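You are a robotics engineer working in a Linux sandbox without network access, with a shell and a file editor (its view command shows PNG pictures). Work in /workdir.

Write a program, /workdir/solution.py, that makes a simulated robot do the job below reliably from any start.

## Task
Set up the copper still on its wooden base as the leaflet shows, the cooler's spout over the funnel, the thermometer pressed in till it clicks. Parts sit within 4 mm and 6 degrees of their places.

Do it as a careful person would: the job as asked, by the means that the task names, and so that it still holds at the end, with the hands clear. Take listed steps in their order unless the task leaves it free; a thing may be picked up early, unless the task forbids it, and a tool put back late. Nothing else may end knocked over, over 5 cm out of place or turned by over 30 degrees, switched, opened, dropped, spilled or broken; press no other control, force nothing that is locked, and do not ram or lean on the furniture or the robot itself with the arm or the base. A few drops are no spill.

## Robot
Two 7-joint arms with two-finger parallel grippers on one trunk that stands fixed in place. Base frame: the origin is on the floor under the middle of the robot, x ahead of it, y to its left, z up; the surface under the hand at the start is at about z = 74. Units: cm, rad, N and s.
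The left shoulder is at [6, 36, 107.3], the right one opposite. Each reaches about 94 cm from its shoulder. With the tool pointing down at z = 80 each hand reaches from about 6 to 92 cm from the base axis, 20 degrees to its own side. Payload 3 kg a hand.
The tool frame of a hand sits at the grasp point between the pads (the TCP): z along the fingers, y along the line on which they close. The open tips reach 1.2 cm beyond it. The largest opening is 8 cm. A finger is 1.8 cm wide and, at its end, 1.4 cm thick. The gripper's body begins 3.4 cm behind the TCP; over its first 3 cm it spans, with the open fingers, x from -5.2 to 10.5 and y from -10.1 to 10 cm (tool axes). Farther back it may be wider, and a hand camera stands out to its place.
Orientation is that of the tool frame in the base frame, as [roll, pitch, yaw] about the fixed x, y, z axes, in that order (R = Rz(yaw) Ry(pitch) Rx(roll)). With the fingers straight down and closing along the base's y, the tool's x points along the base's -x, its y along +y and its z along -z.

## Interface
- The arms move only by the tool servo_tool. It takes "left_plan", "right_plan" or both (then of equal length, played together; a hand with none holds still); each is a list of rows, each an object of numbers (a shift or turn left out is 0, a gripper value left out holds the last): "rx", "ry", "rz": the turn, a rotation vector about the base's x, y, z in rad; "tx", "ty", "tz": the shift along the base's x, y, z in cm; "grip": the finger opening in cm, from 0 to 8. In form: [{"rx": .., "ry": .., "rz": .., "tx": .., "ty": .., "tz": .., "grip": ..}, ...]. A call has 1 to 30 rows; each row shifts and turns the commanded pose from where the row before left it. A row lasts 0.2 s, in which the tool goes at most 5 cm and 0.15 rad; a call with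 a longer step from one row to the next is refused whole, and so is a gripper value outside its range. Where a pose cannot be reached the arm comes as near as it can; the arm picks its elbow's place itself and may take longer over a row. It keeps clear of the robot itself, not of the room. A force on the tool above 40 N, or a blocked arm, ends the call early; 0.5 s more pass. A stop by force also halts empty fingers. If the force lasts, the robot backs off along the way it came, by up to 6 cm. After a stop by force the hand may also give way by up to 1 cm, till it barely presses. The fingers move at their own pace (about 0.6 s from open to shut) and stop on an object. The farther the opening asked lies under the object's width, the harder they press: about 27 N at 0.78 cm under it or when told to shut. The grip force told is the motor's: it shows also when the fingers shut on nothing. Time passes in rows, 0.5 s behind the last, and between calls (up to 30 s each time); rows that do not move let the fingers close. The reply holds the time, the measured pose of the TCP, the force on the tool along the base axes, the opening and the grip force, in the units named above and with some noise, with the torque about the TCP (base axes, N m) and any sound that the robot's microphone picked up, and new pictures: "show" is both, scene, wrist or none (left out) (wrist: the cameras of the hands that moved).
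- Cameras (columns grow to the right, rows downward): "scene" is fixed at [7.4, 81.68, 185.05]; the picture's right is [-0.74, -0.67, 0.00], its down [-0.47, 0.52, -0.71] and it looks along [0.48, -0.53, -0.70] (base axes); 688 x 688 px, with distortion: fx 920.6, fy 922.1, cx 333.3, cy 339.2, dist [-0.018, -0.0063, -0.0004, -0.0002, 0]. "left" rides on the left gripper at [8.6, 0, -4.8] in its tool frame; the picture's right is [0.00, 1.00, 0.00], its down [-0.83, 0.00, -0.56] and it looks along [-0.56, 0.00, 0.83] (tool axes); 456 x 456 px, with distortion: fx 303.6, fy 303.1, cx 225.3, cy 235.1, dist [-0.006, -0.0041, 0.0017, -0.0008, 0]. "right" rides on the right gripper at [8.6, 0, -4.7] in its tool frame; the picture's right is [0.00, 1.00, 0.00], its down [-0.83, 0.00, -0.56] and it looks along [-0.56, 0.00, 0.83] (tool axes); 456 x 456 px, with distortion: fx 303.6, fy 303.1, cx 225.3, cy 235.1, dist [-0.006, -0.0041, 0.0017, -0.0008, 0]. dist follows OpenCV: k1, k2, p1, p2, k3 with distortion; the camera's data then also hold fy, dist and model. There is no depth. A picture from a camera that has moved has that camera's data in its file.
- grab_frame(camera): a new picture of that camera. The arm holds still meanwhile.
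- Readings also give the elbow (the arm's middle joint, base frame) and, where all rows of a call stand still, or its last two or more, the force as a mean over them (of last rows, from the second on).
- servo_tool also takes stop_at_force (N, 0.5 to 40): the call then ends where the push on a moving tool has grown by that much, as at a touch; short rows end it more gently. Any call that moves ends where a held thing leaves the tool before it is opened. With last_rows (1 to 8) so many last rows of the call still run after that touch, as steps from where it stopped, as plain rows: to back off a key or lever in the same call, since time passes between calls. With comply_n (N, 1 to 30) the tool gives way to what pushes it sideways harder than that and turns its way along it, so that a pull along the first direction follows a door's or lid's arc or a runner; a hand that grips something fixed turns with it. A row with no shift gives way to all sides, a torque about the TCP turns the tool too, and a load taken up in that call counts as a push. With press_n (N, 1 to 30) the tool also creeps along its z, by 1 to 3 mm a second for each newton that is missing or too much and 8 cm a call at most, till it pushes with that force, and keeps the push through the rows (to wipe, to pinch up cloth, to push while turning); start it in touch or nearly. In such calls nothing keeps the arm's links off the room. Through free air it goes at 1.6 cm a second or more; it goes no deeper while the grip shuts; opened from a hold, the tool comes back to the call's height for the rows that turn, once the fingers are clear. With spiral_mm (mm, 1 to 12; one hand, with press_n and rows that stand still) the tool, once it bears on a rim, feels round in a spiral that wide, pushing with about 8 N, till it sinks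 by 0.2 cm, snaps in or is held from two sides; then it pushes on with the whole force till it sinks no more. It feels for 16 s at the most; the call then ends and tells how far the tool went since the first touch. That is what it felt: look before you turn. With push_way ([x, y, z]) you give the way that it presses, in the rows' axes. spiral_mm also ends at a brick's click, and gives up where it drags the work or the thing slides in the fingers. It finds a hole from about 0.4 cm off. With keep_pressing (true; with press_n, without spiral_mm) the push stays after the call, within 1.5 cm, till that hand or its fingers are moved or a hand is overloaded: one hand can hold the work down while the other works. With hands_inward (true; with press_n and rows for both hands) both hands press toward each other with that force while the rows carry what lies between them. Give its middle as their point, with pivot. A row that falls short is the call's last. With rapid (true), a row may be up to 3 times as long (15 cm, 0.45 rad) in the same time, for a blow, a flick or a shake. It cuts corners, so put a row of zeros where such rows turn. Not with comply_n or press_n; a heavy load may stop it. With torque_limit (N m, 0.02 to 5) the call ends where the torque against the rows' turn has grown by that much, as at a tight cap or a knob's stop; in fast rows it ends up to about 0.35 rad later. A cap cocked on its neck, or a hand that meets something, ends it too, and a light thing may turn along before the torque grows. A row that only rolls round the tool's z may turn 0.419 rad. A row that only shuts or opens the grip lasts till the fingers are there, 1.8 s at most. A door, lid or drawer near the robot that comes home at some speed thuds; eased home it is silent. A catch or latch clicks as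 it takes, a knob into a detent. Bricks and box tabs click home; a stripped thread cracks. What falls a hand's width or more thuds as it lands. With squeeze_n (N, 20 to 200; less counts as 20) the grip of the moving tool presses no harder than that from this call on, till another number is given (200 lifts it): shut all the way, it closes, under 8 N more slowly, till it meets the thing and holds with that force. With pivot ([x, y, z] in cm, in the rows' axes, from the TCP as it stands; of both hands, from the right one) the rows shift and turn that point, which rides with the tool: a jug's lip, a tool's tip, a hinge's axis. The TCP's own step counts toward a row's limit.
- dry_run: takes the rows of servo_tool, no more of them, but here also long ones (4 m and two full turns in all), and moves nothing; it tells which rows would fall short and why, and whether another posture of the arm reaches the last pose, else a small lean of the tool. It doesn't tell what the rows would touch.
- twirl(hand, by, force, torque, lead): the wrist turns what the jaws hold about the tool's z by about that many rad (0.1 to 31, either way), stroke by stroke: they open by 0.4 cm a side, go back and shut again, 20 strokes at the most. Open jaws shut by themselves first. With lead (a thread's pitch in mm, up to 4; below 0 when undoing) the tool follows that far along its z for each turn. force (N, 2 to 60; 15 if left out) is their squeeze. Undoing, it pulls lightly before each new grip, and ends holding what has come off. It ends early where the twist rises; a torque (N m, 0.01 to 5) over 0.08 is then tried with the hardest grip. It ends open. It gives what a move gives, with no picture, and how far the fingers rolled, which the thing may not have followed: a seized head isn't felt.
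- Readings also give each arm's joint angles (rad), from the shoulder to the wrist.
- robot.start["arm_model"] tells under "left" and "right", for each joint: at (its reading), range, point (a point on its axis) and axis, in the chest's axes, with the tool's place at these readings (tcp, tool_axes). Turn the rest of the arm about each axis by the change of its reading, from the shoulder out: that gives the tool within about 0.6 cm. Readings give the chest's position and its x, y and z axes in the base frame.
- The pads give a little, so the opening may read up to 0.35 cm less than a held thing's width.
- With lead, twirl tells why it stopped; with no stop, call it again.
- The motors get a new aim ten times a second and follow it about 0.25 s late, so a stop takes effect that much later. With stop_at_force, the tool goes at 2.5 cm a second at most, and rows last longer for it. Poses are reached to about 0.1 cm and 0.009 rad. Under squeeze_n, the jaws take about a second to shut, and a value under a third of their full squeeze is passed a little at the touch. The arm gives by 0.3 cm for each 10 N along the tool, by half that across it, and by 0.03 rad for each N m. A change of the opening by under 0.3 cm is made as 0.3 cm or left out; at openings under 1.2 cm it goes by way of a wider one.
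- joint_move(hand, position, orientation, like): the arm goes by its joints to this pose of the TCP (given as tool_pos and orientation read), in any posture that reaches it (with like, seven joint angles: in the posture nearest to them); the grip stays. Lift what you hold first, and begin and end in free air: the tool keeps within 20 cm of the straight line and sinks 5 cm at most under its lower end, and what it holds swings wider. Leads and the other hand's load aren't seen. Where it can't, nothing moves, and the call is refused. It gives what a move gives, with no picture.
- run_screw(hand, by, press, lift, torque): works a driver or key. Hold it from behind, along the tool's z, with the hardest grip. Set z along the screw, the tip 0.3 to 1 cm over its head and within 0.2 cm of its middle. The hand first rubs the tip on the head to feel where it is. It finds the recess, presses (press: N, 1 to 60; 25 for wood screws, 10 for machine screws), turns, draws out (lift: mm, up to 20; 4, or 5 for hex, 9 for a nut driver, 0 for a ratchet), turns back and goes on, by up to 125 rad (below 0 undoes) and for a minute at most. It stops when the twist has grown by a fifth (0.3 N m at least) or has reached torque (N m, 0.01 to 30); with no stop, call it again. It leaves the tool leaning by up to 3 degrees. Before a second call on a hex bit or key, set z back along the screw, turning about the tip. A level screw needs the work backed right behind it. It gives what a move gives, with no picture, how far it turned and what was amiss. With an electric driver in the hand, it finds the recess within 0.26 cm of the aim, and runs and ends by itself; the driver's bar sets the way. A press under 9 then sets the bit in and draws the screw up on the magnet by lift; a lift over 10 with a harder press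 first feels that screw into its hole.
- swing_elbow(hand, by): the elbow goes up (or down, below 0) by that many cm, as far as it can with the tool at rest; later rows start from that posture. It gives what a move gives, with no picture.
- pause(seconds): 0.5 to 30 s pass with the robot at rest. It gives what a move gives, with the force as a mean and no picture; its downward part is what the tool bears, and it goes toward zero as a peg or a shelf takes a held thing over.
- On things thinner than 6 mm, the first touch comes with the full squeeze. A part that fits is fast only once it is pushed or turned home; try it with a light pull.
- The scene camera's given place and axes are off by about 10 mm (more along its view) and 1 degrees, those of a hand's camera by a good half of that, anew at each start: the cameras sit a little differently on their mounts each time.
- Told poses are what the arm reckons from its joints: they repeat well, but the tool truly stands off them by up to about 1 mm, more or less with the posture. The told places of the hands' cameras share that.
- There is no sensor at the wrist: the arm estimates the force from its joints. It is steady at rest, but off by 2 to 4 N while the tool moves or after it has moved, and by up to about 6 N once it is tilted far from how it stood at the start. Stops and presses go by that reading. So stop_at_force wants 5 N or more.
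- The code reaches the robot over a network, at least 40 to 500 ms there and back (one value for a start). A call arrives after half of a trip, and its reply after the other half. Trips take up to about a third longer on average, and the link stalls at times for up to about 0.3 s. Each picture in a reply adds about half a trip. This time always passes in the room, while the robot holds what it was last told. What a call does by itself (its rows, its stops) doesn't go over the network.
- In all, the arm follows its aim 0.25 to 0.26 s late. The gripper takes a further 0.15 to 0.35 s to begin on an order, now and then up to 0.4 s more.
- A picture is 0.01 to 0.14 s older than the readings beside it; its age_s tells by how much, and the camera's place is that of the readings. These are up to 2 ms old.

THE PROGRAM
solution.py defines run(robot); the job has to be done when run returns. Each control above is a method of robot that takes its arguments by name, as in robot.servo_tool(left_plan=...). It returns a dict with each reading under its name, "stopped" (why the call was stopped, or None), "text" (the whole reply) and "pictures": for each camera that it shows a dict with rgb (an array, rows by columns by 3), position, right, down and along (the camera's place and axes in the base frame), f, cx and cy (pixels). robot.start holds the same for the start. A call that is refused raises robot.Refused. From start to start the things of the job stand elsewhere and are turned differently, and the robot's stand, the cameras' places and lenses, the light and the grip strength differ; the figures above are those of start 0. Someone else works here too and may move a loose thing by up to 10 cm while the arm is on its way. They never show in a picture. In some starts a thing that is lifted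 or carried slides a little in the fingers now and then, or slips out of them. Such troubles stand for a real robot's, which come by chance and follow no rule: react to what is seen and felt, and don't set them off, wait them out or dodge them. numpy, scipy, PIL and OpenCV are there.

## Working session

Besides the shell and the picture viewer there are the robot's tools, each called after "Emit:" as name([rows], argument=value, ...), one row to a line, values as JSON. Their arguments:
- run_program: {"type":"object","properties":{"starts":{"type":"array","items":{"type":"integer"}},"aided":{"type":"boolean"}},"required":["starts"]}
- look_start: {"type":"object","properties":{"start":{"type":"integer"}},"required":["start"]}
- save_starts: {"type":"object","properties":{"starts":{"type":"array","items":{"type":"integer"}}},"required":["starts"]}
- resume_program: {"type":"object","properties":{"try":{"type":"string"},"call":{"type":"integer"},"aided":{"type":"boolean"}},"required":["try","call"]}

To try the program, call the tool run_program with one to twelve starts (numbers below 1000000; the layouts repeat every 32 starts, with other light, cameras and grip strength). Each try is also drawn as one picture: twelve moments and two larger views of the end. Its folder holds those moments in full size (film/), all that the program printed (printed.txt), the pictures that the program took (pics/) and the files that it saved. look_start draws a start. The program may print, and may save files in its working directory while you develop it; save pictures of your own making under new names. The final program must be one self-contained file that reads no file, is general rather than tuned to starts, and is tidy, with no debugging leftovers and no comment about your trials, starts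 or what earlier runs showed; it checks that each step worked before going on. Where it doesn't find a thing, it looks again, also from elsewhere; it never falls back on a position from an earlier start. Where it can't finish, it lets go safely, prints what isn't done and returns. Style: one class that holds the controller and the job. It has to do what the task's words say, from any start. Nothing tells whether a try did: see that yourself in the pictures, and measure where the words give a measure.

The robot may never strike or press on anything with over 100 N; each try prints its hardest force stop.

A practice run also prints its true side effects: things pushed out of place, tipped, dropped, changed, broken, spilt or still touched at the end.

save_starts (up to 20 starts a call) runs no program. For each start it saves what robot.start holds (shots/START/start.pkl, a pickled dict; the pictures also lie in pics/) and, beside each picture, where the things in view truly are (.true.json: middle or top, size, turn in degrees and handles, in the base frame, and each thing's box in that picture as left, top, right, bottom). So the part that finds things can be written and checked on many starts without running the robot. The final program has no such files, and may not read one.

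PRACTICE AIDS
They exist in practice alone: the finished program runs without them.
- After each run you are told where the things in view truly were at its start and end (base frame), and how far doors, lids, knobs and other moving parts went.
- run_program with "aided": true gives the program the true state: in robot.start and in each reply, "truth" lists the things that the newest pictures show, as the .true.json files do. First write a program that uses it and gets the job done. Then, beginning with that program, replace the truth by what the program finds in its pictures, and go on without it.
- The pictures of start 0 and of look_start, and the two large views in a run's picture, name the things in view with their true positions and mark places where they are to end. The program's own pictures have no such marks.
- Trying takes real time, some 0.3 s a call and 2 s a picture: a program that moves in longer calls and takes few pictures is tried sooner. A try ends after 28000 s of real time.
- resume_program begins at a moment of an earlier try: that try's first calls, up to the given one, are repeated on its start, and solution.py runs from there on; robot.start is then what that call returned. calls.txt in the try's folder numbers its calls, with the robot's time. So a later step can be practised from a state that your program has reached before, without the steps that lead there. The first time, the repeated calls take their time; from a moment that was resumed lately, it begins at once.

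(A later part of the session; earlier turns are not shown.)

Emit:
run_program(starts=[72,73,74,75,76,77,78,79,80,81,82,83], aided=false)

```text
start 72: the program ran to its end; ended at 478 s after 275 calls; force stops 0; side effects: none; picture: runs/028_start72/film.png
truly, at the start (base frame, cm): still base middle [78.6, 3.4, 79.2], turned -89.0 degrees; spirit burner middle [61.1, 23.5, 75.9], turned -116.0 degrees; stove ring middle [72.6, 28.1, 77.1], turned -100.0 degrees; copper pot middle [88.9, 32.5, 78.9], turned -87.0 degrees; rosemary sieve middle [63.5, 39.9, 77.4], turned -55.0 degrees; copper dome middle [75.1, 41.9, 78.3], turned -97.0 degrees; small flask middle [63.5, 12.0, 76.3], turned -78.0 degrees; small funnel middle [64.0, -2.3, 77.3], turned -86.0 degrees; copper cooler middle [82.7, -19.3, 78.2], turned -85.0 degrees; copper coil middle [82.9, -32.0, 79.6], turned -56.0 degrees; swan neck pipe middle [61.6, -25.3, 80.2], turned -79.0 degrees; thermometer middle [63.6, 3.1, 77.1], turned -86.0 degrees; pipe holder middle [61.6, -25.3, 77.3], turned -79.0 degrees; drilled block middle [63.8, 0.4, 75.5], turned -86.0 degrees
truly, at the end (base frame, cm): still base middle [78.6, 3.4, 79.2], turned -89.0 degrees; spirit burner middle [81.5, 11.0, 77.9], turned -155.0 degrees; stove ring middle [81.5, 10.9, 79.1], turned -149.0 degrees; copper pot middle [81.6, 10.9, 86.1], turned -106.0 degrees; copper dome middle [81.6, 10.9, 94.4], turned -118.0 degrees; small flask middle [73.2, -4.2, 78.3], turned -77.0 degrees; small funnel middle [73.2, -4.2, 81.0], turned -99.0 degrees; copper cooler middle [79.4, -4.1, 87.7], turned -88.0 degrees; copper coil middle [81.7, -4.0, 89.5], turned -34.0 degrees; swan neck pipe middle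 [81.6, 3.4, 98.3], turned -89.0 degrees; thermometer middle [81.5, 10.9, 103.0], turned -69.0 degrees; pipe holder middle [61.6, -25.3, 77.3], turned -79.0 degrees

start 73: the program ran to its end; ended at 515 s after 274 calls; force stops 0; side effects: none; picture: runs/028_start73/film.png
truly, at the start (base frame, cm): still base middle [76.3, 5.5, 79.2], turned -97.0 degrees; spirit burner middle [57.0, 23.6, 75.9], turned -93.0 degrees; stove ring middle [71.0, 29.0, 77.1], turned -90.0 degrees; copper pot middle [84.0, 29.5, 78.9], turned -90.0 degrees; rosemary sieve middle [60.0, 34.2, 77.4], turned -78.0 degrees; copper dome middle [73.7, 46.0, 78.3], turned -81.0 degrees; small flask middle [58.7, 7.4, 76.3], turned -103.0 degrees; small funnel middle [57.1, -9.2, 77.3], turned -94.0 degrees; copper cooler middle [82.8, -18.7, 78.2], turned -85.0 degrees; copper coil middle [86.3, -30.2, 79.6], turned -103.0 degrees; swan neck pipe middle [68.2, -25.0, 80.2], turned -101.0 degrees; thermometer middle [57.4, -3.9, 77.1], turned -94.0 degrees; pipe holder middle [68.2, -25.0, 77.3], turned -101.0 degrees; drilled block middle [57.2, -6.5, 75.5], turned -94.0 degrees
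truly, at the end (base frame, cm): still base middle [76.3, 5.5, 79.2], turned -97.0 degrees; spirit burner middle [80.2, 12.6, 77.9], turned -141.0 degrees; stove ring middle [80.2, 12.5, 79.1], turned -97.0 degrees; copper pot middle [80.2, 12.5, 86.1], turned -107.0 degrees; copper dome middle [80.1, 12.5, 94.4], turned -108.0 degrees; small flask middle [69.8, -1.2, 78.3], turned -80.0 degrees; small funnel middle [69.9, -1.2, 81.0], turned -147.0 degrees; copper cooler middle [75.9, -2.0, 87.7], turned -97.0 degrees; copper coil middle [78.3, -2.3, 89.5], turned -84.0 degrees; swan neck pipe middle [79.2, 5.1, 98.3], turned -97.0 degrees; thermometer middle [80.1, 12.5, 103.0], turned -67.0 degrees; pipe holder middle [68.2, -25.0, 77.3], turned -101.0 degrees

start 74: the program ran to its end; ended at 534 s after 307 calls; force stops 0; side effects: none; picture: runs/028_start74/film.png
truly, at the start (base frame, cm): still base middle [77.3, 5.6, 79.2], turned -93.0 degrees; spirit burner middle [61.3, 26.4, 75.9], turned -95.0 degrees; stove ring middle [73.2, 28.6, 77.1], turned -108.0 degrees; copper pot middle [89.8, 29.4, 78.9], turned -85.0 degrees; rosemary sieve middle [70.2, 41.1, 77.4], turned -60.0 degrees; copper dome middle [85.9, 42.5, 78.3], turned -107.0 degrees; small flask middle [56.7, 17.7, 76.3], turned -87.0 degrees; small funnel middle [61.6, 1.2, 77.3], turned -84.0 degrees; copper cooler middle [80.8, -18.5, 78.2], turned -87.0 degrees; copper coil middle [85.6, -31.8, 79.6], turned -89.0 degrees; swan neck pipe middle [63.8, -28.0, 80.2], turned -59.0 degrees; thermometer middle [61.0, 6.6, 77.1], turned -84.0 degrees; drilled block middle [61.3, 3.9, 75.5], turned -84.0 degrees; pipe holder middle [63.8, -28.0, 77.3], turned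 -59.0 degrees
truly, at the end (base frame, cm): still base middle [77.3, 5.6, 79.2], turned -93.0 degrees; spirit burner middle [80.7, 13.0, 77.9], turned -128.0 degrees; stove ring middle [80.8, 13.0, 79.1], turned -92.0 degrees; copper pot middle [80.9, 13.0, 86.1], turned -98.0 degrees; copper dome middle [80.9, 12.9, 94.4], turned -121.0 degrees; small flask middle [71.5, -1.7, 78.3], turned -101.0 degrees; small funnel middle [71.5, -1.7, 81.0], turned -102.0 degrees; copper cooler middle [77.6, -1.9, 87.7], turned -92.0 degrees; copper coil middle [80.0, -2.0, 89.5], turned -61.0 degrees; swan neck pipe middle [80.4, 5.4, 98.3], turned -93.0 degrees; thermometer middle [80.9, 12.9, 103.0], turned -69.0 degrees; pipe holder middle [63.8, -28.0, 77.3], turned -59.0 degrees

start 75: the program ran to its end; ended at 410 s after 274 calls; force stops 0; side effects: none; picture: runs/028_start75/film.png
truly, at the start (base frame, cm): still base middle [78.1, 5.4, 79.2], turned -78.0 degrees; spirit burner middle [56.7, 24.4, 75.9], turned -84.0 degrees; stove ring middle [73.3, 28.8, 77.1], turned -81.0 degrees; copper pot middle [87.6, 31.3, 78.9], turned -95.0 degrees; rosemary sieve middle [62.0, 39.5, 77.4], turned -104.0 degrees; copper dome middle [71.4, 46.4, 78.3], turned -82.0 degrees; small flask middle [59.1, 12.1, 76.3], turned -122.0 degrees; small funnel middle [60.0, -11.7, 77.3], turned -91.0 degrees; copper cooler middle [82.7, -18.8, 78.2], turned -93.0 degrees; copper coil middle [78.2, -32.2, 79.6], turned -107.0 degrees; swan neck pipe middle [62.0, -25.9, 80.2], turned -74.0 degrees; thermometer middle [60.0, -6.3, 77.1], turned -91.0 degrees; pipe holder middle [62.0, -25.9, 77.3], turned -74.0 degrees; drilled block middle [60.0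, -9.0, 75.5], turned -91.0 degrees
truly, at the end (base frame, cm): still base middle [78.1, 5.4, 79.2], turned -78.0 degrees; spirit burner middle [79.5, 13.3, 77.9], turned -112.0 degrees; stove ring middle [79.6, 13.4, 79.1], turned -78.0 degrees; copper pot middle [79.6, 13.4, 86.1], turned -114.0 degrees; copper dome middle [79.6, 13.4, 94.4], turned -110.0 degrees; small flask middle [74.2, -3.1, 78.3], turned -121.0 degrees; small funnel middle [74.3, -3.1, 81.0], turned -18.0 degrees; copper cooler middle [80.2, -1.8, 87.7], turned -78.0 degrees; copper coil middle [82.6, -1.3, 89.5], turned -87.0 degrees; swan neck pipe middle [81.1, 6.0, 98.3], turned -78.0 degrees; thermometer middle [79.6, 13.4, 103.0], turned -68.0 degrees; pipe holder middle [62.0, -25.9, 77.3], turned -74.0 degrees

start 76: the program ran to its end; ended at 472 s after 275 calls; force stops 0; side effects: none; picture: runs/028_start76/film.png
truly, at the start (base frame, cm): still base middle [78.6, 3.0, 79.2], turned -88.0 degrees; spirit burner middle [61.6, 27.8, 75.9], turned -53.0 degrees; stove ring middle [77.1, 26.9, 77.1], turned -62.0 degrees; copper pot middle [90.8, 29.1, 78.9], turned -88.0 degrees; rosemary sieve middle [60.0, 40.1, 77.4], turned -95.0 degrees; copper dome middle [72.1, 44.4, 78.3], turned -103.0 degrees; small flask middle [60.6, 11.8, 76.3], turned -91.0 degrees; small funnel middle [60.4, -9.8, 77.3], turned -89.0 degrees; copper cooler middle [82.1, -18.8, 78.2], turned -82.0 degrees; copper coil middle [80.3, -30.0, 79.6], turned -108.0 degrees; swan neck pipe middle [66.8, -25.3, 80.2], turned -73.0 degrees; thermometer middle [60.3, -4.4, 77.1], turned -89.0 degrees; pipe holder middle [66.8, -25.3, 77.3], turned -73.0 degrees; drilled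 block middle [60.4, -7.1, 75.5], turned -89.0 degrees
truly, at the end (base frame, cm): still base middle [78.6, 3.0, 79.2], turned -88.0 degrees; spirit burner middle [81.3, 10.7, 77.9], turned -71.0 degrees; stove ring middle [81.3, 10.6, 79.1], turned -88.0 degrees; copper pot middle [81.4, 10.6, 86.1], turned -106.0 degrees; copper dome middle [81.3, 10.6, 94.4], turned -126.0 degrees; small flask middle [73.4, -4.8, 78.3], turned -89.0 degrees; small funnel middle [73.4, -4.8, 81.0], turned -139.0 degrees; copper cooler middle [79.5, -4.5, 87.7], turned -88.0 degrees; copper coil middle [81.8, -4.4, 89.5], turned -95.0 degrees; swan neck pipe middle [81.6, 3.1, 98.3], turned -88.0 degrees; thermometer middle [81.2, 10.6, 103.0], turned -69.0 degrees; pipe holder middle [66.8, -25.3, 77.3], turned -73.0 degrees

start 77: the program ran to its end; ended at 454 s after 274 calls; force stops 0; side effects: none; picture: runs/028_start77/film.png
truly, at the start (base frame, cm): still base middle [80.3, 4.4, 79.2], turned -78.0 degrees; spirit burner middle [59.2, 28.6, 75.9], turned -75.0 degrees; stove ring middle [74.2, 31.4, 77.1], turned -90.0 degrees; copper pot middle [86.1, 30.4, 78.9], turned -89.0 degrees; rosemary sieve middle [60.1, 39.9, 77.4], turned -91.0 degrees; copper dome middle [75.3, 44.7, 78.3], turned -70.0 degrees; small flask middle [62.8, 18.0, 76.3], turned -112.0 degrees; small funnel middle [61.5, 1.7, 77.3], turned -108.0 degrees; copper cooler middle [81.7, -20.0, 78.2], turned -81.0 degrees; copper coil middle [80.7, -31.3, 79.6], turned -109.0 degrees; swan neck pipe middle [62.6, -28.5, 80.2], turned -64.0 degrees; thermometer middle [63.2, 6.8, 77.1], turned -108.0 degrees; pipe holder middle [62.6, -28.5, 77.3], turned -64.0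 degrees; drilled block middle [62.3, 4.2, 75.5], turned -108.0 degrees
truly, at the end (base frame, cm): still base middle [80.3, 4.4, 79.2], turned -78.0 degrees; spirit burner middle [81.7, 12.3, 77.9], turned -117.0 degrees; stove ring middle [81.7, 12.4, 79.1], turned -138.0 degrees; copper pot middle [81.7, 12.4, 86.1], turned -107.0 degrees; copper dome middle [81.6, 12.3, 94.4], turned -98.0 degrees; small flask middle [76.5, -4.1, 78.3], turned -110.0 degrees; small funnel middle [76.5, -4.2, 81.0], turned -148.0 degrees; copper cooler middle [82.4, -3.0, 87.7], turned -76.0 degrees; copper coil middle [84.7, -2.5, 89.5], turned -89.0 degrees; swan neck pipe middle [83.2, 4.9, 98.3], turned -78.0 degrees; thermometer middle [81.6, 12.3, 103.0], turned -68.0 degrees; pipe holder middle [62.6, -28.5, 77.3], turned -64.0 degrees

start 78: the program ran to its end; ended at 436 s after 275 calls; force stops 0; side effects: none; picture: runs/028_start78/film.png
truly, at the start (base frame, cm): still base middle [74.4, 4.4, 79.2], turned -87.0 degrees; spirit burner middle [60.6, 27.6, 75.9], turned -93.0 degrees; stove ring middle [72.1, 26.8, 77.1], turned -90.0 degrees; copper pot middle [84.6, 28.1, 78.9], turned -97.0 degrees; rosemary sieve middle [65.8, 38.0, 77.4], turned -81.0 degrees; copper dome middle [80.3, 45.6, 78.3], turned -80.0 degrees; small flask middle [59.6, 9.8, 76.3], turned -94.0 degrees; small funnel middle [56.8, -2.3, 77.3], turned -100.0 degrees; copper cooler middle [78.6, -18.7, 78.2], turned -79.0 degrees; copper coil middle [78.4, -33.0, 79.6], turned -87.0 degrees; swan neck pipe middle [64.9, -22.8, 80.2], turned -87.0 degrees; thermometer middle [57.7, 3.0, 77.1], turned -100.0 degrees; pipe holder middle [64.9, -22.8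, 77.3], turned -87.0 degrees; drilled block middle [57.3, 0.4, 75.5], turned -100.0 degrees
truly, at the end (base frame, cm): still base middle [74.4, 4.4, 79.2], turned -88.0 degrees; spirit burner middle [77.1, 12.0, 77.9], turned -120.0 degrees; stove ring middle [77.1, 12.0, 79.1], turned -87.0 degrees; copper pot middle [77.2, 12.0, 86.1], turned -105.0 degrees; copper dome middle [77.3, 11.9, 94.4], turned -107.0 degrees; small flask middle [69.2, -3.4, 78.3], turned -91.0 degrees; small funnel middle [69.2, -3.3, 81.0], turned -138.0 degrees; copper cooler middle [75.4, -3.1, 87.7], turned -88.0 degrees; copper coil middle [77.8, -3.0, 89.5], turned -60.0 degrees; swan neck pipe middle [77.5, 4.4, 98.3], turned -88.0 degrees; thermometer middle [77.2, 11.9, 103.0], turned -67.0 degrees; pipe holder middle [64.9, -22.8, 77.3], turned -87.0 degrees

start 79: the program ran to its end; ended at 490 s after 275 calls; force stops 0; side effects: none; picture: runs/028_start79/film.png
truly, at the start (base frame, cm): still base middle [74.1, 5.2, 79.2], turned -94.0 degrees; spirit burner middle [56.6, 26.6, 75.9], turned -89.0 degrees; stove ring middle [72.9, 30.8, 77.1], turned -83.0 degrees; copper pot middle [93.7, 22.5, 78.9], turned -85.0 degrees; rosemary sieve middle [72.9, 42.3, 77.4], turned -71.0 degrees; copper dome middle [87.1, 43.6, 78.3], turned -114.0 degrees; small flask middle [57.6, 13.8, 76.3], turned -108.0 degrees; small funnel middle [58.4, -2.7, 77.3], turned -79.0 degrees; copper cooler middle [81.0, -18.5, 78.2], turned -73.0 degrees; copper coil middle [83.4, -32.3, 79.6], turned -81.0 degrees; swan neck pipe middle [64.5, -23.7, 80.2], turned -102.0 degrees; thermometer middle [57.3, 2.5, 77.1], turned -79.0 degrees; pipe holder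 middle [64.5, -23.7, 77.3], turned -102.0 degrees; drilled block middle [57.8, -0.1, 75.5], turned -79.0 degrees
truly, at the end (base frame, cm): still base middle [74.1, 5.2, 79.2], turned -94.0 degrees; spirit burner middle [77.7, 12.5, 77.9], turned -113.0 degrees; stove ring middle [77.8, 12.5, 79.1], turned -94.0 degrees; copper pot middle [77.8, 12.5, 86.1], turned -88.0 degrees; copper dome middle [77.7, 12.5, 94.4], turned -138.0 degrees; small flask middle [68.2, -1.8, 78.3], turned -103.0 degrees; small funnel middle [68.2, -1.8, 81.0], turned -105.0 degrees; copper cooler middle [74.1, -2.3, 87.7], turned -94.0 degrees; copper coil middle [76.5, -2.4, 89.5], turned -59.0 degrees; swan neck pipe middle [77.1, 5.0, 98.3], turned -95.0 degrees; thermometer middle [77.7, 12.4, 103.0], turned -65.0 degrees; pipe holder middle [64.5, -23.7, 77.3], turned -102.0 degrees

start 80: the program ran to its end; ended at 456 s after 275 calls; force stops 0; side effects: none; picture: runs/028_start80/film.png
truly, at the start (base frame, cm): still base middle [77.5, 3.1, 79.2], turned -91.0 degrees; spirit burner middle [59.3, 24.2, 75.9], turned -83.0 degrees; stove ring middle [70.3, 25.8, 77.1], turned -79.0 degrees; copper pot middle [87.7, 29.8, 78.9], turned -89.0 degrees; rosemary sieve middle [59.3, 36.0, 77.4], turned -122.0 degrees; copper dome middle [73.4, 40.3, 78.3], turned -105.0 degrees; small flask middle [61.2, 12.3, 76.3], turned -71.0 degrees; small funnel middle [59.5, -1.5, 77.3], turned -124.0 degrees; copper cooler middle [79.1, -19.7, 78.2], turned -84.0 degrees; copper coil middle [76.7, -33.9, 79.6], turned -87.0 degrees; swan neck pipe middle [62.1, -25.8, 80.2], turned -68.0 degrees; thermometer middle [62.5, 3.0, 77.1], turned -124.0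 degrees; pipe holder middle [62.1, -25.8, 77.3], turned -68.0 degrees; drilled block middle [61.0, 0.7, 75.5], turned -124.0 degrees
truly, at the end (base frame, cm): still base middle [77.5, 3.1, 79.2], turned -91.0 degrees; spirit burner middle [80.7, 10.6, 77.9], turned -93.0 degrees; stove ring middle [80.7, 10.5, 79.1], turned -91.0 degrees; copper pot middle [80.7, 10.5, 86.1], turned -110.0 degrees; copper dome middle [80.7, 10.5, 94.4], turned -127.0 degrees; small flask middle [71.8, -4.3, 78.3], turned -72.0 degrees; small funnel middle [71.8, -4.4, 81.0], turned -160.0 degrees; copper cooler middle [78.0, -4.4, 87.7], turned -91.0 degrees; copper coil middle [80.3, -4.4, 89.5], turned -69.0 degrees; swan neck pipe middle [80.5, 3.1, 98.3], turned -92.0 degrees; thermometer middle [80.7, 10.6, 103.0], turned -110.0 degrees; pipe holder middle [62.1, -25.8, 77.3], turned -68.0 degrees

start 81: the program ran to its end; ended at 640 s after 325 calls; force stops 0; side effects: none; picture: runs/028_start81/film.png
truly, at the start (base frame, cm): still base middle [75.7, 4.0, 79.2], turned -87.0 degrees; spirit burner middle [62.4, 26.7, 75.9], turned -108.0 degrees; stove ring middle [75.9, 28.8, 77.1], turned -77.0 degrees; copper pot middle [90.4, 27.0, 78.9], turned -93.0 degrees; rosemary sieve middle [60.8, 37.8, 77.4], turned -117.0 degrees; copper dome middle [84.7, 42.7, 78.3], turned -124.0 degrees; small flask middle [58.8, 13.8, 76.3], turned -113.0 degrees; small funnel middle [58.9, -4.6, 77.3], turned -91.0 degrees; copper cooler middle [84.5, -19.1, 78.2], turned -86.0 degrees; copper coil middle [79.7, -34.8, 79.6], turned -80.0 degrees; swan neck pipe middle [65.1, -23.4, 80.2], turned -118.0 degrees; thermometer middle [58.9,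 0.8, 77.1], turned -91.0 degrees; pipe holder middle [65.1, -23.4, 77.3], turned -118.0 degrees; drilled block middle [58.9, -1.9, 75.5], turned -91.0 degrees
truly, at the end (base frame, cm): still base middle [75.7, 4.0, 79.2], turned -87.0 degrees; spirit burner middle [78.3, 11.7, 77.9], turned -105.0 degrees; stove ring middle [78.3, 11.7, 79.1], turned -87.0 degrees; copper pot middle [78.3, 11.6, 86.1], turned -96.0 degrees; copper dome middle [78.3, 11.5, 94.4], turned -141.0 degrees; small flask middle [70.5, -3.7, 78.3], turned -110.0 degrees; small funnel middle [70.5, -3.7, 81.0], turned -98.0 degrees; copper cooler middle [76.6, -3.5, 87.7], turned -87.0 degrees; copper coil middle [79.0, -3.4, 89.5], turned -55.0 degrees; swan neck pipe middle [78.6, 4.1, 98.3], turned -87.0 degrees; thermometer middle [78.3, 11.6, 103.0], turned -68.0 degrees; pipe holder middle [65.1, -23.4, 77.3], turned -118.0 degrees

start 82: the program ran to its end; ended at 414 s after 275 calls; force stops 0; side effects: none; picture: runs/028_start82/film.png
truly, at the start (base frame, cm): still base middle [79.3, 5.2, 79.2], turned -79.0 degrees; spirit burner middle [58.4, 27.7, 75.9], turned -84.0 degrees; stove ring middle [72.6, 30.6, 77.1], turned -89.0 degrees; copper pot middle [89.2, 32.2, 78.9], turned -112.0 degrees; rosemary sieve middle [60.1, 38.6, 77.4], turned -71.0 degrees; copper dome middle [74.0, 42.1, 78.3], turned -95.0 degrees; small flask middle [59.1, 13.9, 76.3], turned -72.0 degrees; small funnel middle [57.8, -1.8, 77.3], turned -117.0 degrees; copper cooler middle [82.7, -19.7, 78.2], turned -89.0 degrees; copper coil middle [77.9, -32.8, 79.6], turned -119.0 degrees; swan neck pipe middle [60.0, -19.4, 80.2], turned -84.0 degrees; thermometer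 middle [60.2, 3.0, 77.1], turned -117.0 degrees; pipe holder middle [60.0, -19.4, 77.3], turned -84.0 degrees; drilled block middle [59.0, 0.6, 75.5], turned -117.0 degrees
truly, at the end (base frame, cm): still base middle [79.3, 5.2, 79.2], turned -79.0 degrees; spirit burner middle [80.9, 13.2, 77.9], turned -133.0 degrees; stove ring middle [80.9, 13.1, 79.1], turned -140.0 degrees; copper pot middle [80.9, 13.1, 86.1], turned -132.0 degrees; copper dome middle [80.9, 13.1, 94.4], turned -127.0 degrees; small flask middle [75.2, -3.1, 78.3], turned -62.0 degrees; small funnel middle [75.3, -3.1, 81.0], turned -150.0 degrees; copper cooler middle [81.4, -2.0, 87.7], turned -80.0 degrees; copper coil middle [83.7, -1.6, 89.5], turned -98.0 degrees; swan neck pipe middle [82.3, 5.8, 98.3], turned -79.0 degrees; thermometer middle [80.9, 13.1, 103.0], turned -110.0 degrees; pipe holder middle [60.0, -19.4, 77.3], turned -84.0 degrees

start 83: the program ran to its end; ended at 530 s after 286 calls; force stops 0; side effects: none; picture: runs/028_start83/film.png
truly, at the start (base frame, cm): still base middle [78.8, 5.7, 79.2], turned -80.0 degrees; spirit burner middle [60.3, 28.7, 75.9], turned -84.0 degrees; stove ring middle [74.2, 30.6, 77.1], turned -97.0 degrees; copper pot middle [88.5, 32.1, 78.9], turned -98.0 degrees; rosemary sieve middle [57.1, 37.1, 77.4], turned -80.0 degrees; copper dome middle [72.8, 45.4, 78.3], turned -66.0 degrees; small flask middle [60.1, 16.0, 76.3], turned -127.0 degrees; small funnel middle [62.2, 1.8, 77.3], turned -79.0 degrees; copper cooler middle [81.2, -18.7, 78.2], turned -78.0 degrees; copper coil middle [82.0, -32.3, 79.6], turned -114.0 degrees; swan neck pipe middle [63.1, -27.0, 80.2], turned -73.0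 degrees; thermometer middle [61.2, 7.1, 77.1], turned -79.0 degrees; pipe holder middle [63.1, -27.0, 77.3], turned -73.0 degrees; drilled block middle [61.7, 4.4, 75.5], turned -79.0 degrees
truly, at the end (base frame, cm): still base middle [78.8, 5.7, 79.2], turned -80.0 degrees; spirit burner middle [80.4, 13.6, 77.9], turned -94.0 degrees; stove ring middle [80.4, 13.6, 79.1], turned -78.0 degrees; copper pot middle [80.5, 13.6, 86.1], turned -117.0 degrees; copper dome middle [80.4, 13.6, 94.4], turned -91.0 degrees; small flask middle [74.7, -2.6, 78.3], turned -117.0 degrees; small funnel middle [74.8, -2.6, 81.0], turned -110.0 degrees; copper cooler middle [80.8, -1.6, 87.7], turned -79.0 degrees; copper coil middle [83.2, -1.1, 89.5], turned -100.0 degrees; swan neck pipe middle [81.7, 6.3, 98.3], turned -79.0 degrees; thermometer middle [80.3, 13.6, 103.0], turned -70.0 degrees; pipe holder middle [63.1, -27.0, 77.3], turned -73.0 degrees
```

```bash
cd /workdir/runs && for d in 028_start*; do echo "$d pause=$(grep -c pause $d/calls.txt) printed=$(wc -c < $d/printed.txt) $(grep pause $d/calls.txt | tr '\n' ';')"; done
for s in 72 74 81 83; do echo "$s $(awk '{printf "%s", substr($4,1,1)}' 028_start$s/calls.txt)"; done
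cat > /tmp/m.py <<'E'
import cv2,glob,numpy as np
ims=[]
for s in range(72,84):
    f=sorted(glob.glob(f'028_start{s}/pics/*.png'))[-2]
    im=cv2.imread(f)[::-1,::-1]; im=cv2.resize(im,(340,340)); cv2.putText(im,str(s),(8,28),0,0.9,(0,255,255),2); ims.append(im)
cv2.imwrite('/tmp/ends.png',np.vstack([np.hstack(ims[k:k+4]) for k in (0,4,8)]))
E
python3 /tmp/m.py; python3 - <<'E'
import numpy as np
R={72:[(78.6,3.4,-89),(81.5,11.0),(81.5,10.9),(81.6,10.9),(81.6,10.9),(73.2,-4.2),(73.2,-4.2),(79.4,-4.1,-88),(81.7,-4.0),(81.6,3.4,-89),(81.5,10.9)],
73:[(76.3,5.5,-97),(80.2,12.6),(80.2,12.5),(80.2,12.5),(80.1,12.5),(69.8,-1.2),(69.9,-1.2),(75.9,-2.0,-97),(78.3,-2.3),(79.2,5.1,-97),(80.1,12.5)],
74:[(77.3,5.6,-93),(80.7,13.0),(80.8,13.0),(80.9,13.0),(80.9,12.9),(71.5,-1.7),(71.5,-1.7),(77.6,-1.9,-92),(80.0,-2.0),(80.4,5.4,-93),(80.9,12.9)],
75:[(78.1,5.4,-78),(79.5,13.3),(79.6,13.4),(79.6,13.4),(79.6,13.4),(74.2,-3.1),(74.3,-3.1),(80.2,-1.8,-78),(82.6,-1.3),(81.1,6.0,-78),(79.6,13.4)],
76:[(78.6,3.0,-88),(81.3,10.7),(81.3,10.6),(81.4,10.6),(81.3,10.6),(73.4,-4.8),(73.4,-4.8),(79.5,-4.5,-88),(81.8,-4.4),(81.6,3.1,-88),(81.2,10.6)],
77:[(80.3,4.4,-78),(81.7,12.3),(81.7,12.4),(81.7,12.4),(81.6,12.3),(76.5,-4.1),(76.5,-4.2),(82.4,-3.0,-76),(84.7,-2.5),(83.2,4.9,-78),(81.6,12.3)],
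78:[(74.4,4.4,-88),(77.1,12.0),(77.1,12.0),(77.2,12.0),(77.3,11.9),(69.2,-3.4),(69.2,-3.3),(75.4,-3.1,-88),(77.8,-3.0),(77.5,4.4,-88),(77.2,11.9)],
79:[(74.1,5.2,-94),(77.7,12.5),(77.8,12.5),(77.8,12.5),(77.7,12.5),(68.2,-1.8),(68.2,-1.8),(74.1,-2.3,-94),(76.5,-2.4),(77.1,5.0,-95),(77.7,12.4)],
80:[(77.5,3.1,-91),(80.7,10.6),(80.7,10.5),(80.7,10.5),(80.7,10.5),(71.8,-4.3),(71.8,-4.4),(78.0,-4.4,-91),(80.3,-4.4),(80.5,3.1,-92),(80.7,10.6)],
81:[(75.7,4.0,-87),(78.3,11.7),(78.3,11.7),(78.3,11.6),(78.3,11.5),(70.5,-3.7),(70.5,-3.7),(76.6,-3.5,-87),(79.0,-3.4),(78.6,4.1,-87),(78.3,11.6)],
82:[(79.3,5.2,-79),(80.9,13.2),(80.9,13.1),(80.9,13.1),(80.9,13.1),(75.2,-3.1),(75.3,-3.1),(81.4,-2.0,-80),(83.7,-1.6),(82.3,5.8,-79),(80.9,13.1)],
83:[(78.8,5.7,-80),(80.4,13.6),(80.4,13.6),(80.5,13.6),(80.4,13.6),(74.7,-2.6),(74.8,-2.6),(80.8,-1.6,-79),(83.2,-1.1),(81.7,6.3,-79),(80.3,13.6)]}
nom=[(-7.5,3)]*4+[(7.5,-5.5)]*2+[(7.5,0.65),(7.5,3),(0,3),(-7.5,3)]
for s,r in R.items():
    b=r[0];a=np.radians(b[2]);M=np.array([[np.cos(a),np.sin(a)],[-np.sin(a),np.cos(a)]])
    e=[10*np.linalg.norm(M@(np.array(p[:2])-b[:2])-n) for p,n in zip(r[1:],nom)]
    print(s,'worst mm %.1f'%max(e),'turns',r[7][2]-b[2],r[9][2]-b[2])
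E
cmp /workdir/solution.py 028_start72/solution.py && echo same
```

```text
028_start72 pause=0 printed=0 
028_start73 pause=0 printed=0 
028_start74 pause=1 printed=0 39 82.1 s pause;
028_start75 pause=0 printed=0 
028_start76 pause=0 printed=0 
028_start77 pause=0 printed=0 
028_start78 pause=0 printed=0 
028_start79 pause=0 printed=0 
028_start80 pause=0 printed=0 
028_start81 pause=1 printed=0 102 200.4 s pause;
028_start82 pause=0 printed=0 
028_start83 pause=0 printed=0 
72 sssgsgsgsgsgsgssgsgsgsgsgsgsgsgssgsgssgsgssgsssgsgsgssgsgssgsgssgsssgsgsgssgsgssgsgssgsssgsgsgssgsgssgsgsssgsssgsgsgssgsgssgsgssgsssgsgsgssgsgssgsgssgsssgssgsgssgsgssgsgssgsssgsgsgssgsgssgsgssgsssgsgsgssgsgssgsgssssgsssgsgsgssgsgssgsgssgsssgssgsgssgsgssgsgssgsssssssssgsgssgs
74 sssgsgsgsgsgsgssgsgsgsgsgsgsgsgssgsgsspsssgsgsgsgsgsgsgssgssgsgssgsgssgsgssgsssgsgsgssgsgssgsgssgsssgsgsgssgsgssgsgssgsssgsgsgssgsgssgsgsssgsssgsgsgssgsgssgsgssgsssgsgsgssgsgssgsgssgsssgssgsgssgsgssgsgssgsssgsgsgssgsgssgsgssgsssgsgsgssgsgssgsgssssgsssgsgsgssgsgssgsgssgsssgssgsgssgsgssgsgssgsssssssssgsgssgs
81 sssgsgsgsgsgsgssgsgsgsgsgsgsgsgssgsgssgsgssgsssgsgsgssgsgssgsgssgsssgsgsgssgsgssgsgssgsssgsgsgssgsgsspsssgsgsgsgssgssgsgssgsgssgssgssssgsgsgsgsgssgsgssgsgsssgsssgsgsgssgsgssgsgssgsssgsgsgssgsgssgsgssgsssgssgsgssgsgssgsgssgsssgsgsgssgsgssgsgssgsssgsgsgssgsgssgsgssssgsssgsgsgssgsgssgsgssgsssgssgsgssgsgssgsgssgsssssssssgsgssgs
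83 sssgsgsgsgsgsgssgsgsgsgsgsgsgsgssgsgssgsgssgsssgsgsgssgsgssgsgssgsssgsgsgssgsgssgsgssgsssgsgsgssgsgssgsgsssgsssgsgsgssgsssgsgsgssgsgssgsgssgsssgsgsgssgsgssgsgssgsssgssgsgssgsgssgsgssgsssgsgsgssgsgssgsgssgsssgsgsgssgsgssgsgssssgsssgsgsgssgsgssgsgssgsssgssgsgssgsgssgsgssgsssssssssgsgssgs
72 worst mm 1.4 turns 1 0
73 worst mm 1.5 turns 0 0
74 worst mm 2.2 turns 1 0
75 worst mm 1.3 turns 0 0
76 worst mm 1.4 turns 0 0
77 worst mm 2.2 turns 2 0
78 worst mm 1.9 turns 0 0
79 worst mm 1.9 turns 0 -1
80 worst mm 1.2 turns 0 -1
81 worst mm 1.5 turns 0 0
82 worst mm 1.7 turns -1 0
83 worst mm 1.6 turns 1 1
same
```

View /tmp/ends.png

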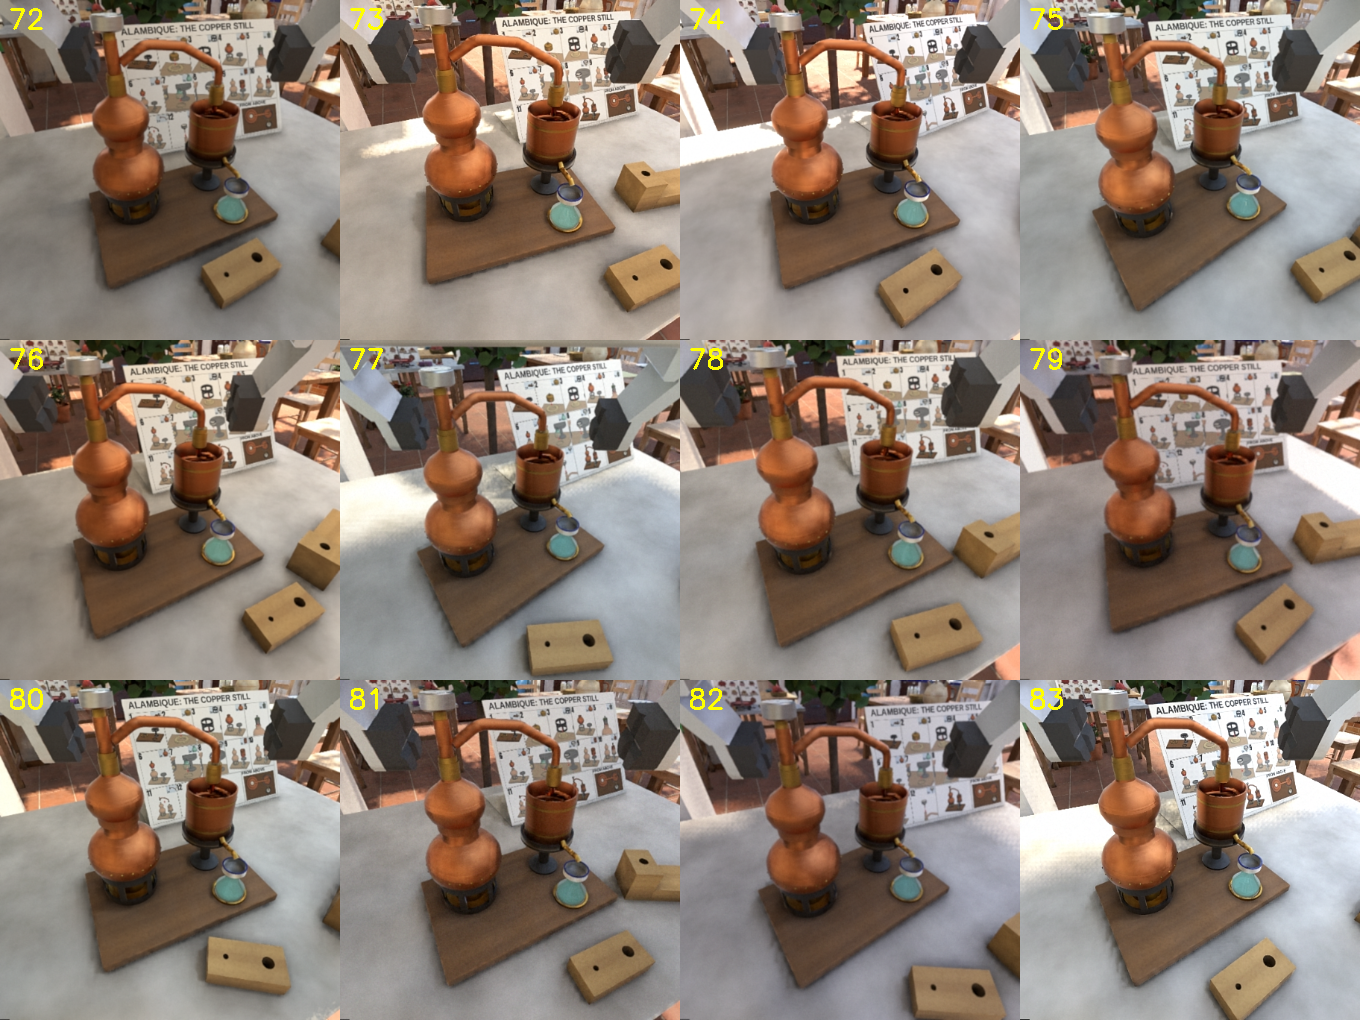

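```bash
cd /workdir/runs && cat > /tmp/m.py <<'E'
import cv2,glob,numpy as np
def pics(s): return sorted(f for f in glob.glob(f'028_start{s}/pics/*.png') if '/000_' not in f)
def idx(s,call):
    L=[l.split() for l in open(f'028_start{s}/calls.txt')]
    return sum(1 for l in L if l[0].isdigit() and int(l[0])<=call and l[3]=='grab_frame')
rows=[]
for s,sel in ((74,[idx(74,39)+k for k in (-1,0,1,3,5,7,9,11)]),(81,[idx(81,102)+k for k in (-1,0,1,4,7,8,10,13)]),(83,[idx(83,112)+k for k in (0,1,2,3,4,5,7,9)])):
    P=pics(s); ims=[]
    for i in sel:
        im=cv2.resize(cv2.imread(P[i])[::-1,::-1],(240,240)); cv2.putText(im,f"{s} {P[i].split('/')[-1][:5]}",(4,18),0,0.55,(0,255,255),2); ims.append(im)
    rows.append(np.hstack(ims))
cv2.imwrite('/tmp/slip.png',np.vstack(rows))
E
python3 /tmp/m.py
```

```text
(no output)
```

View /tmp/slip.png

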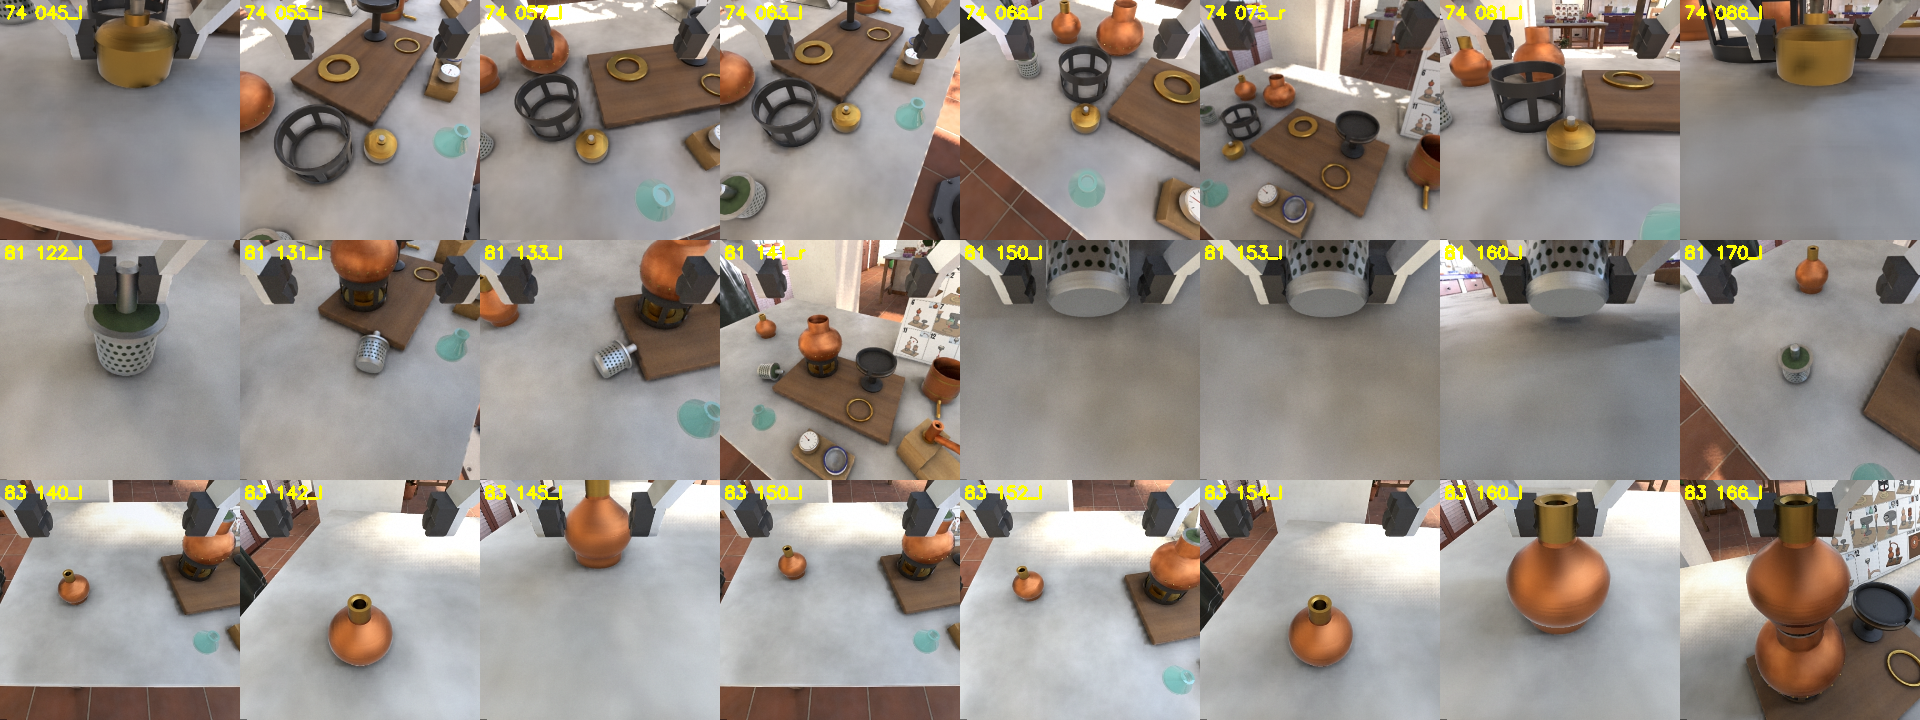

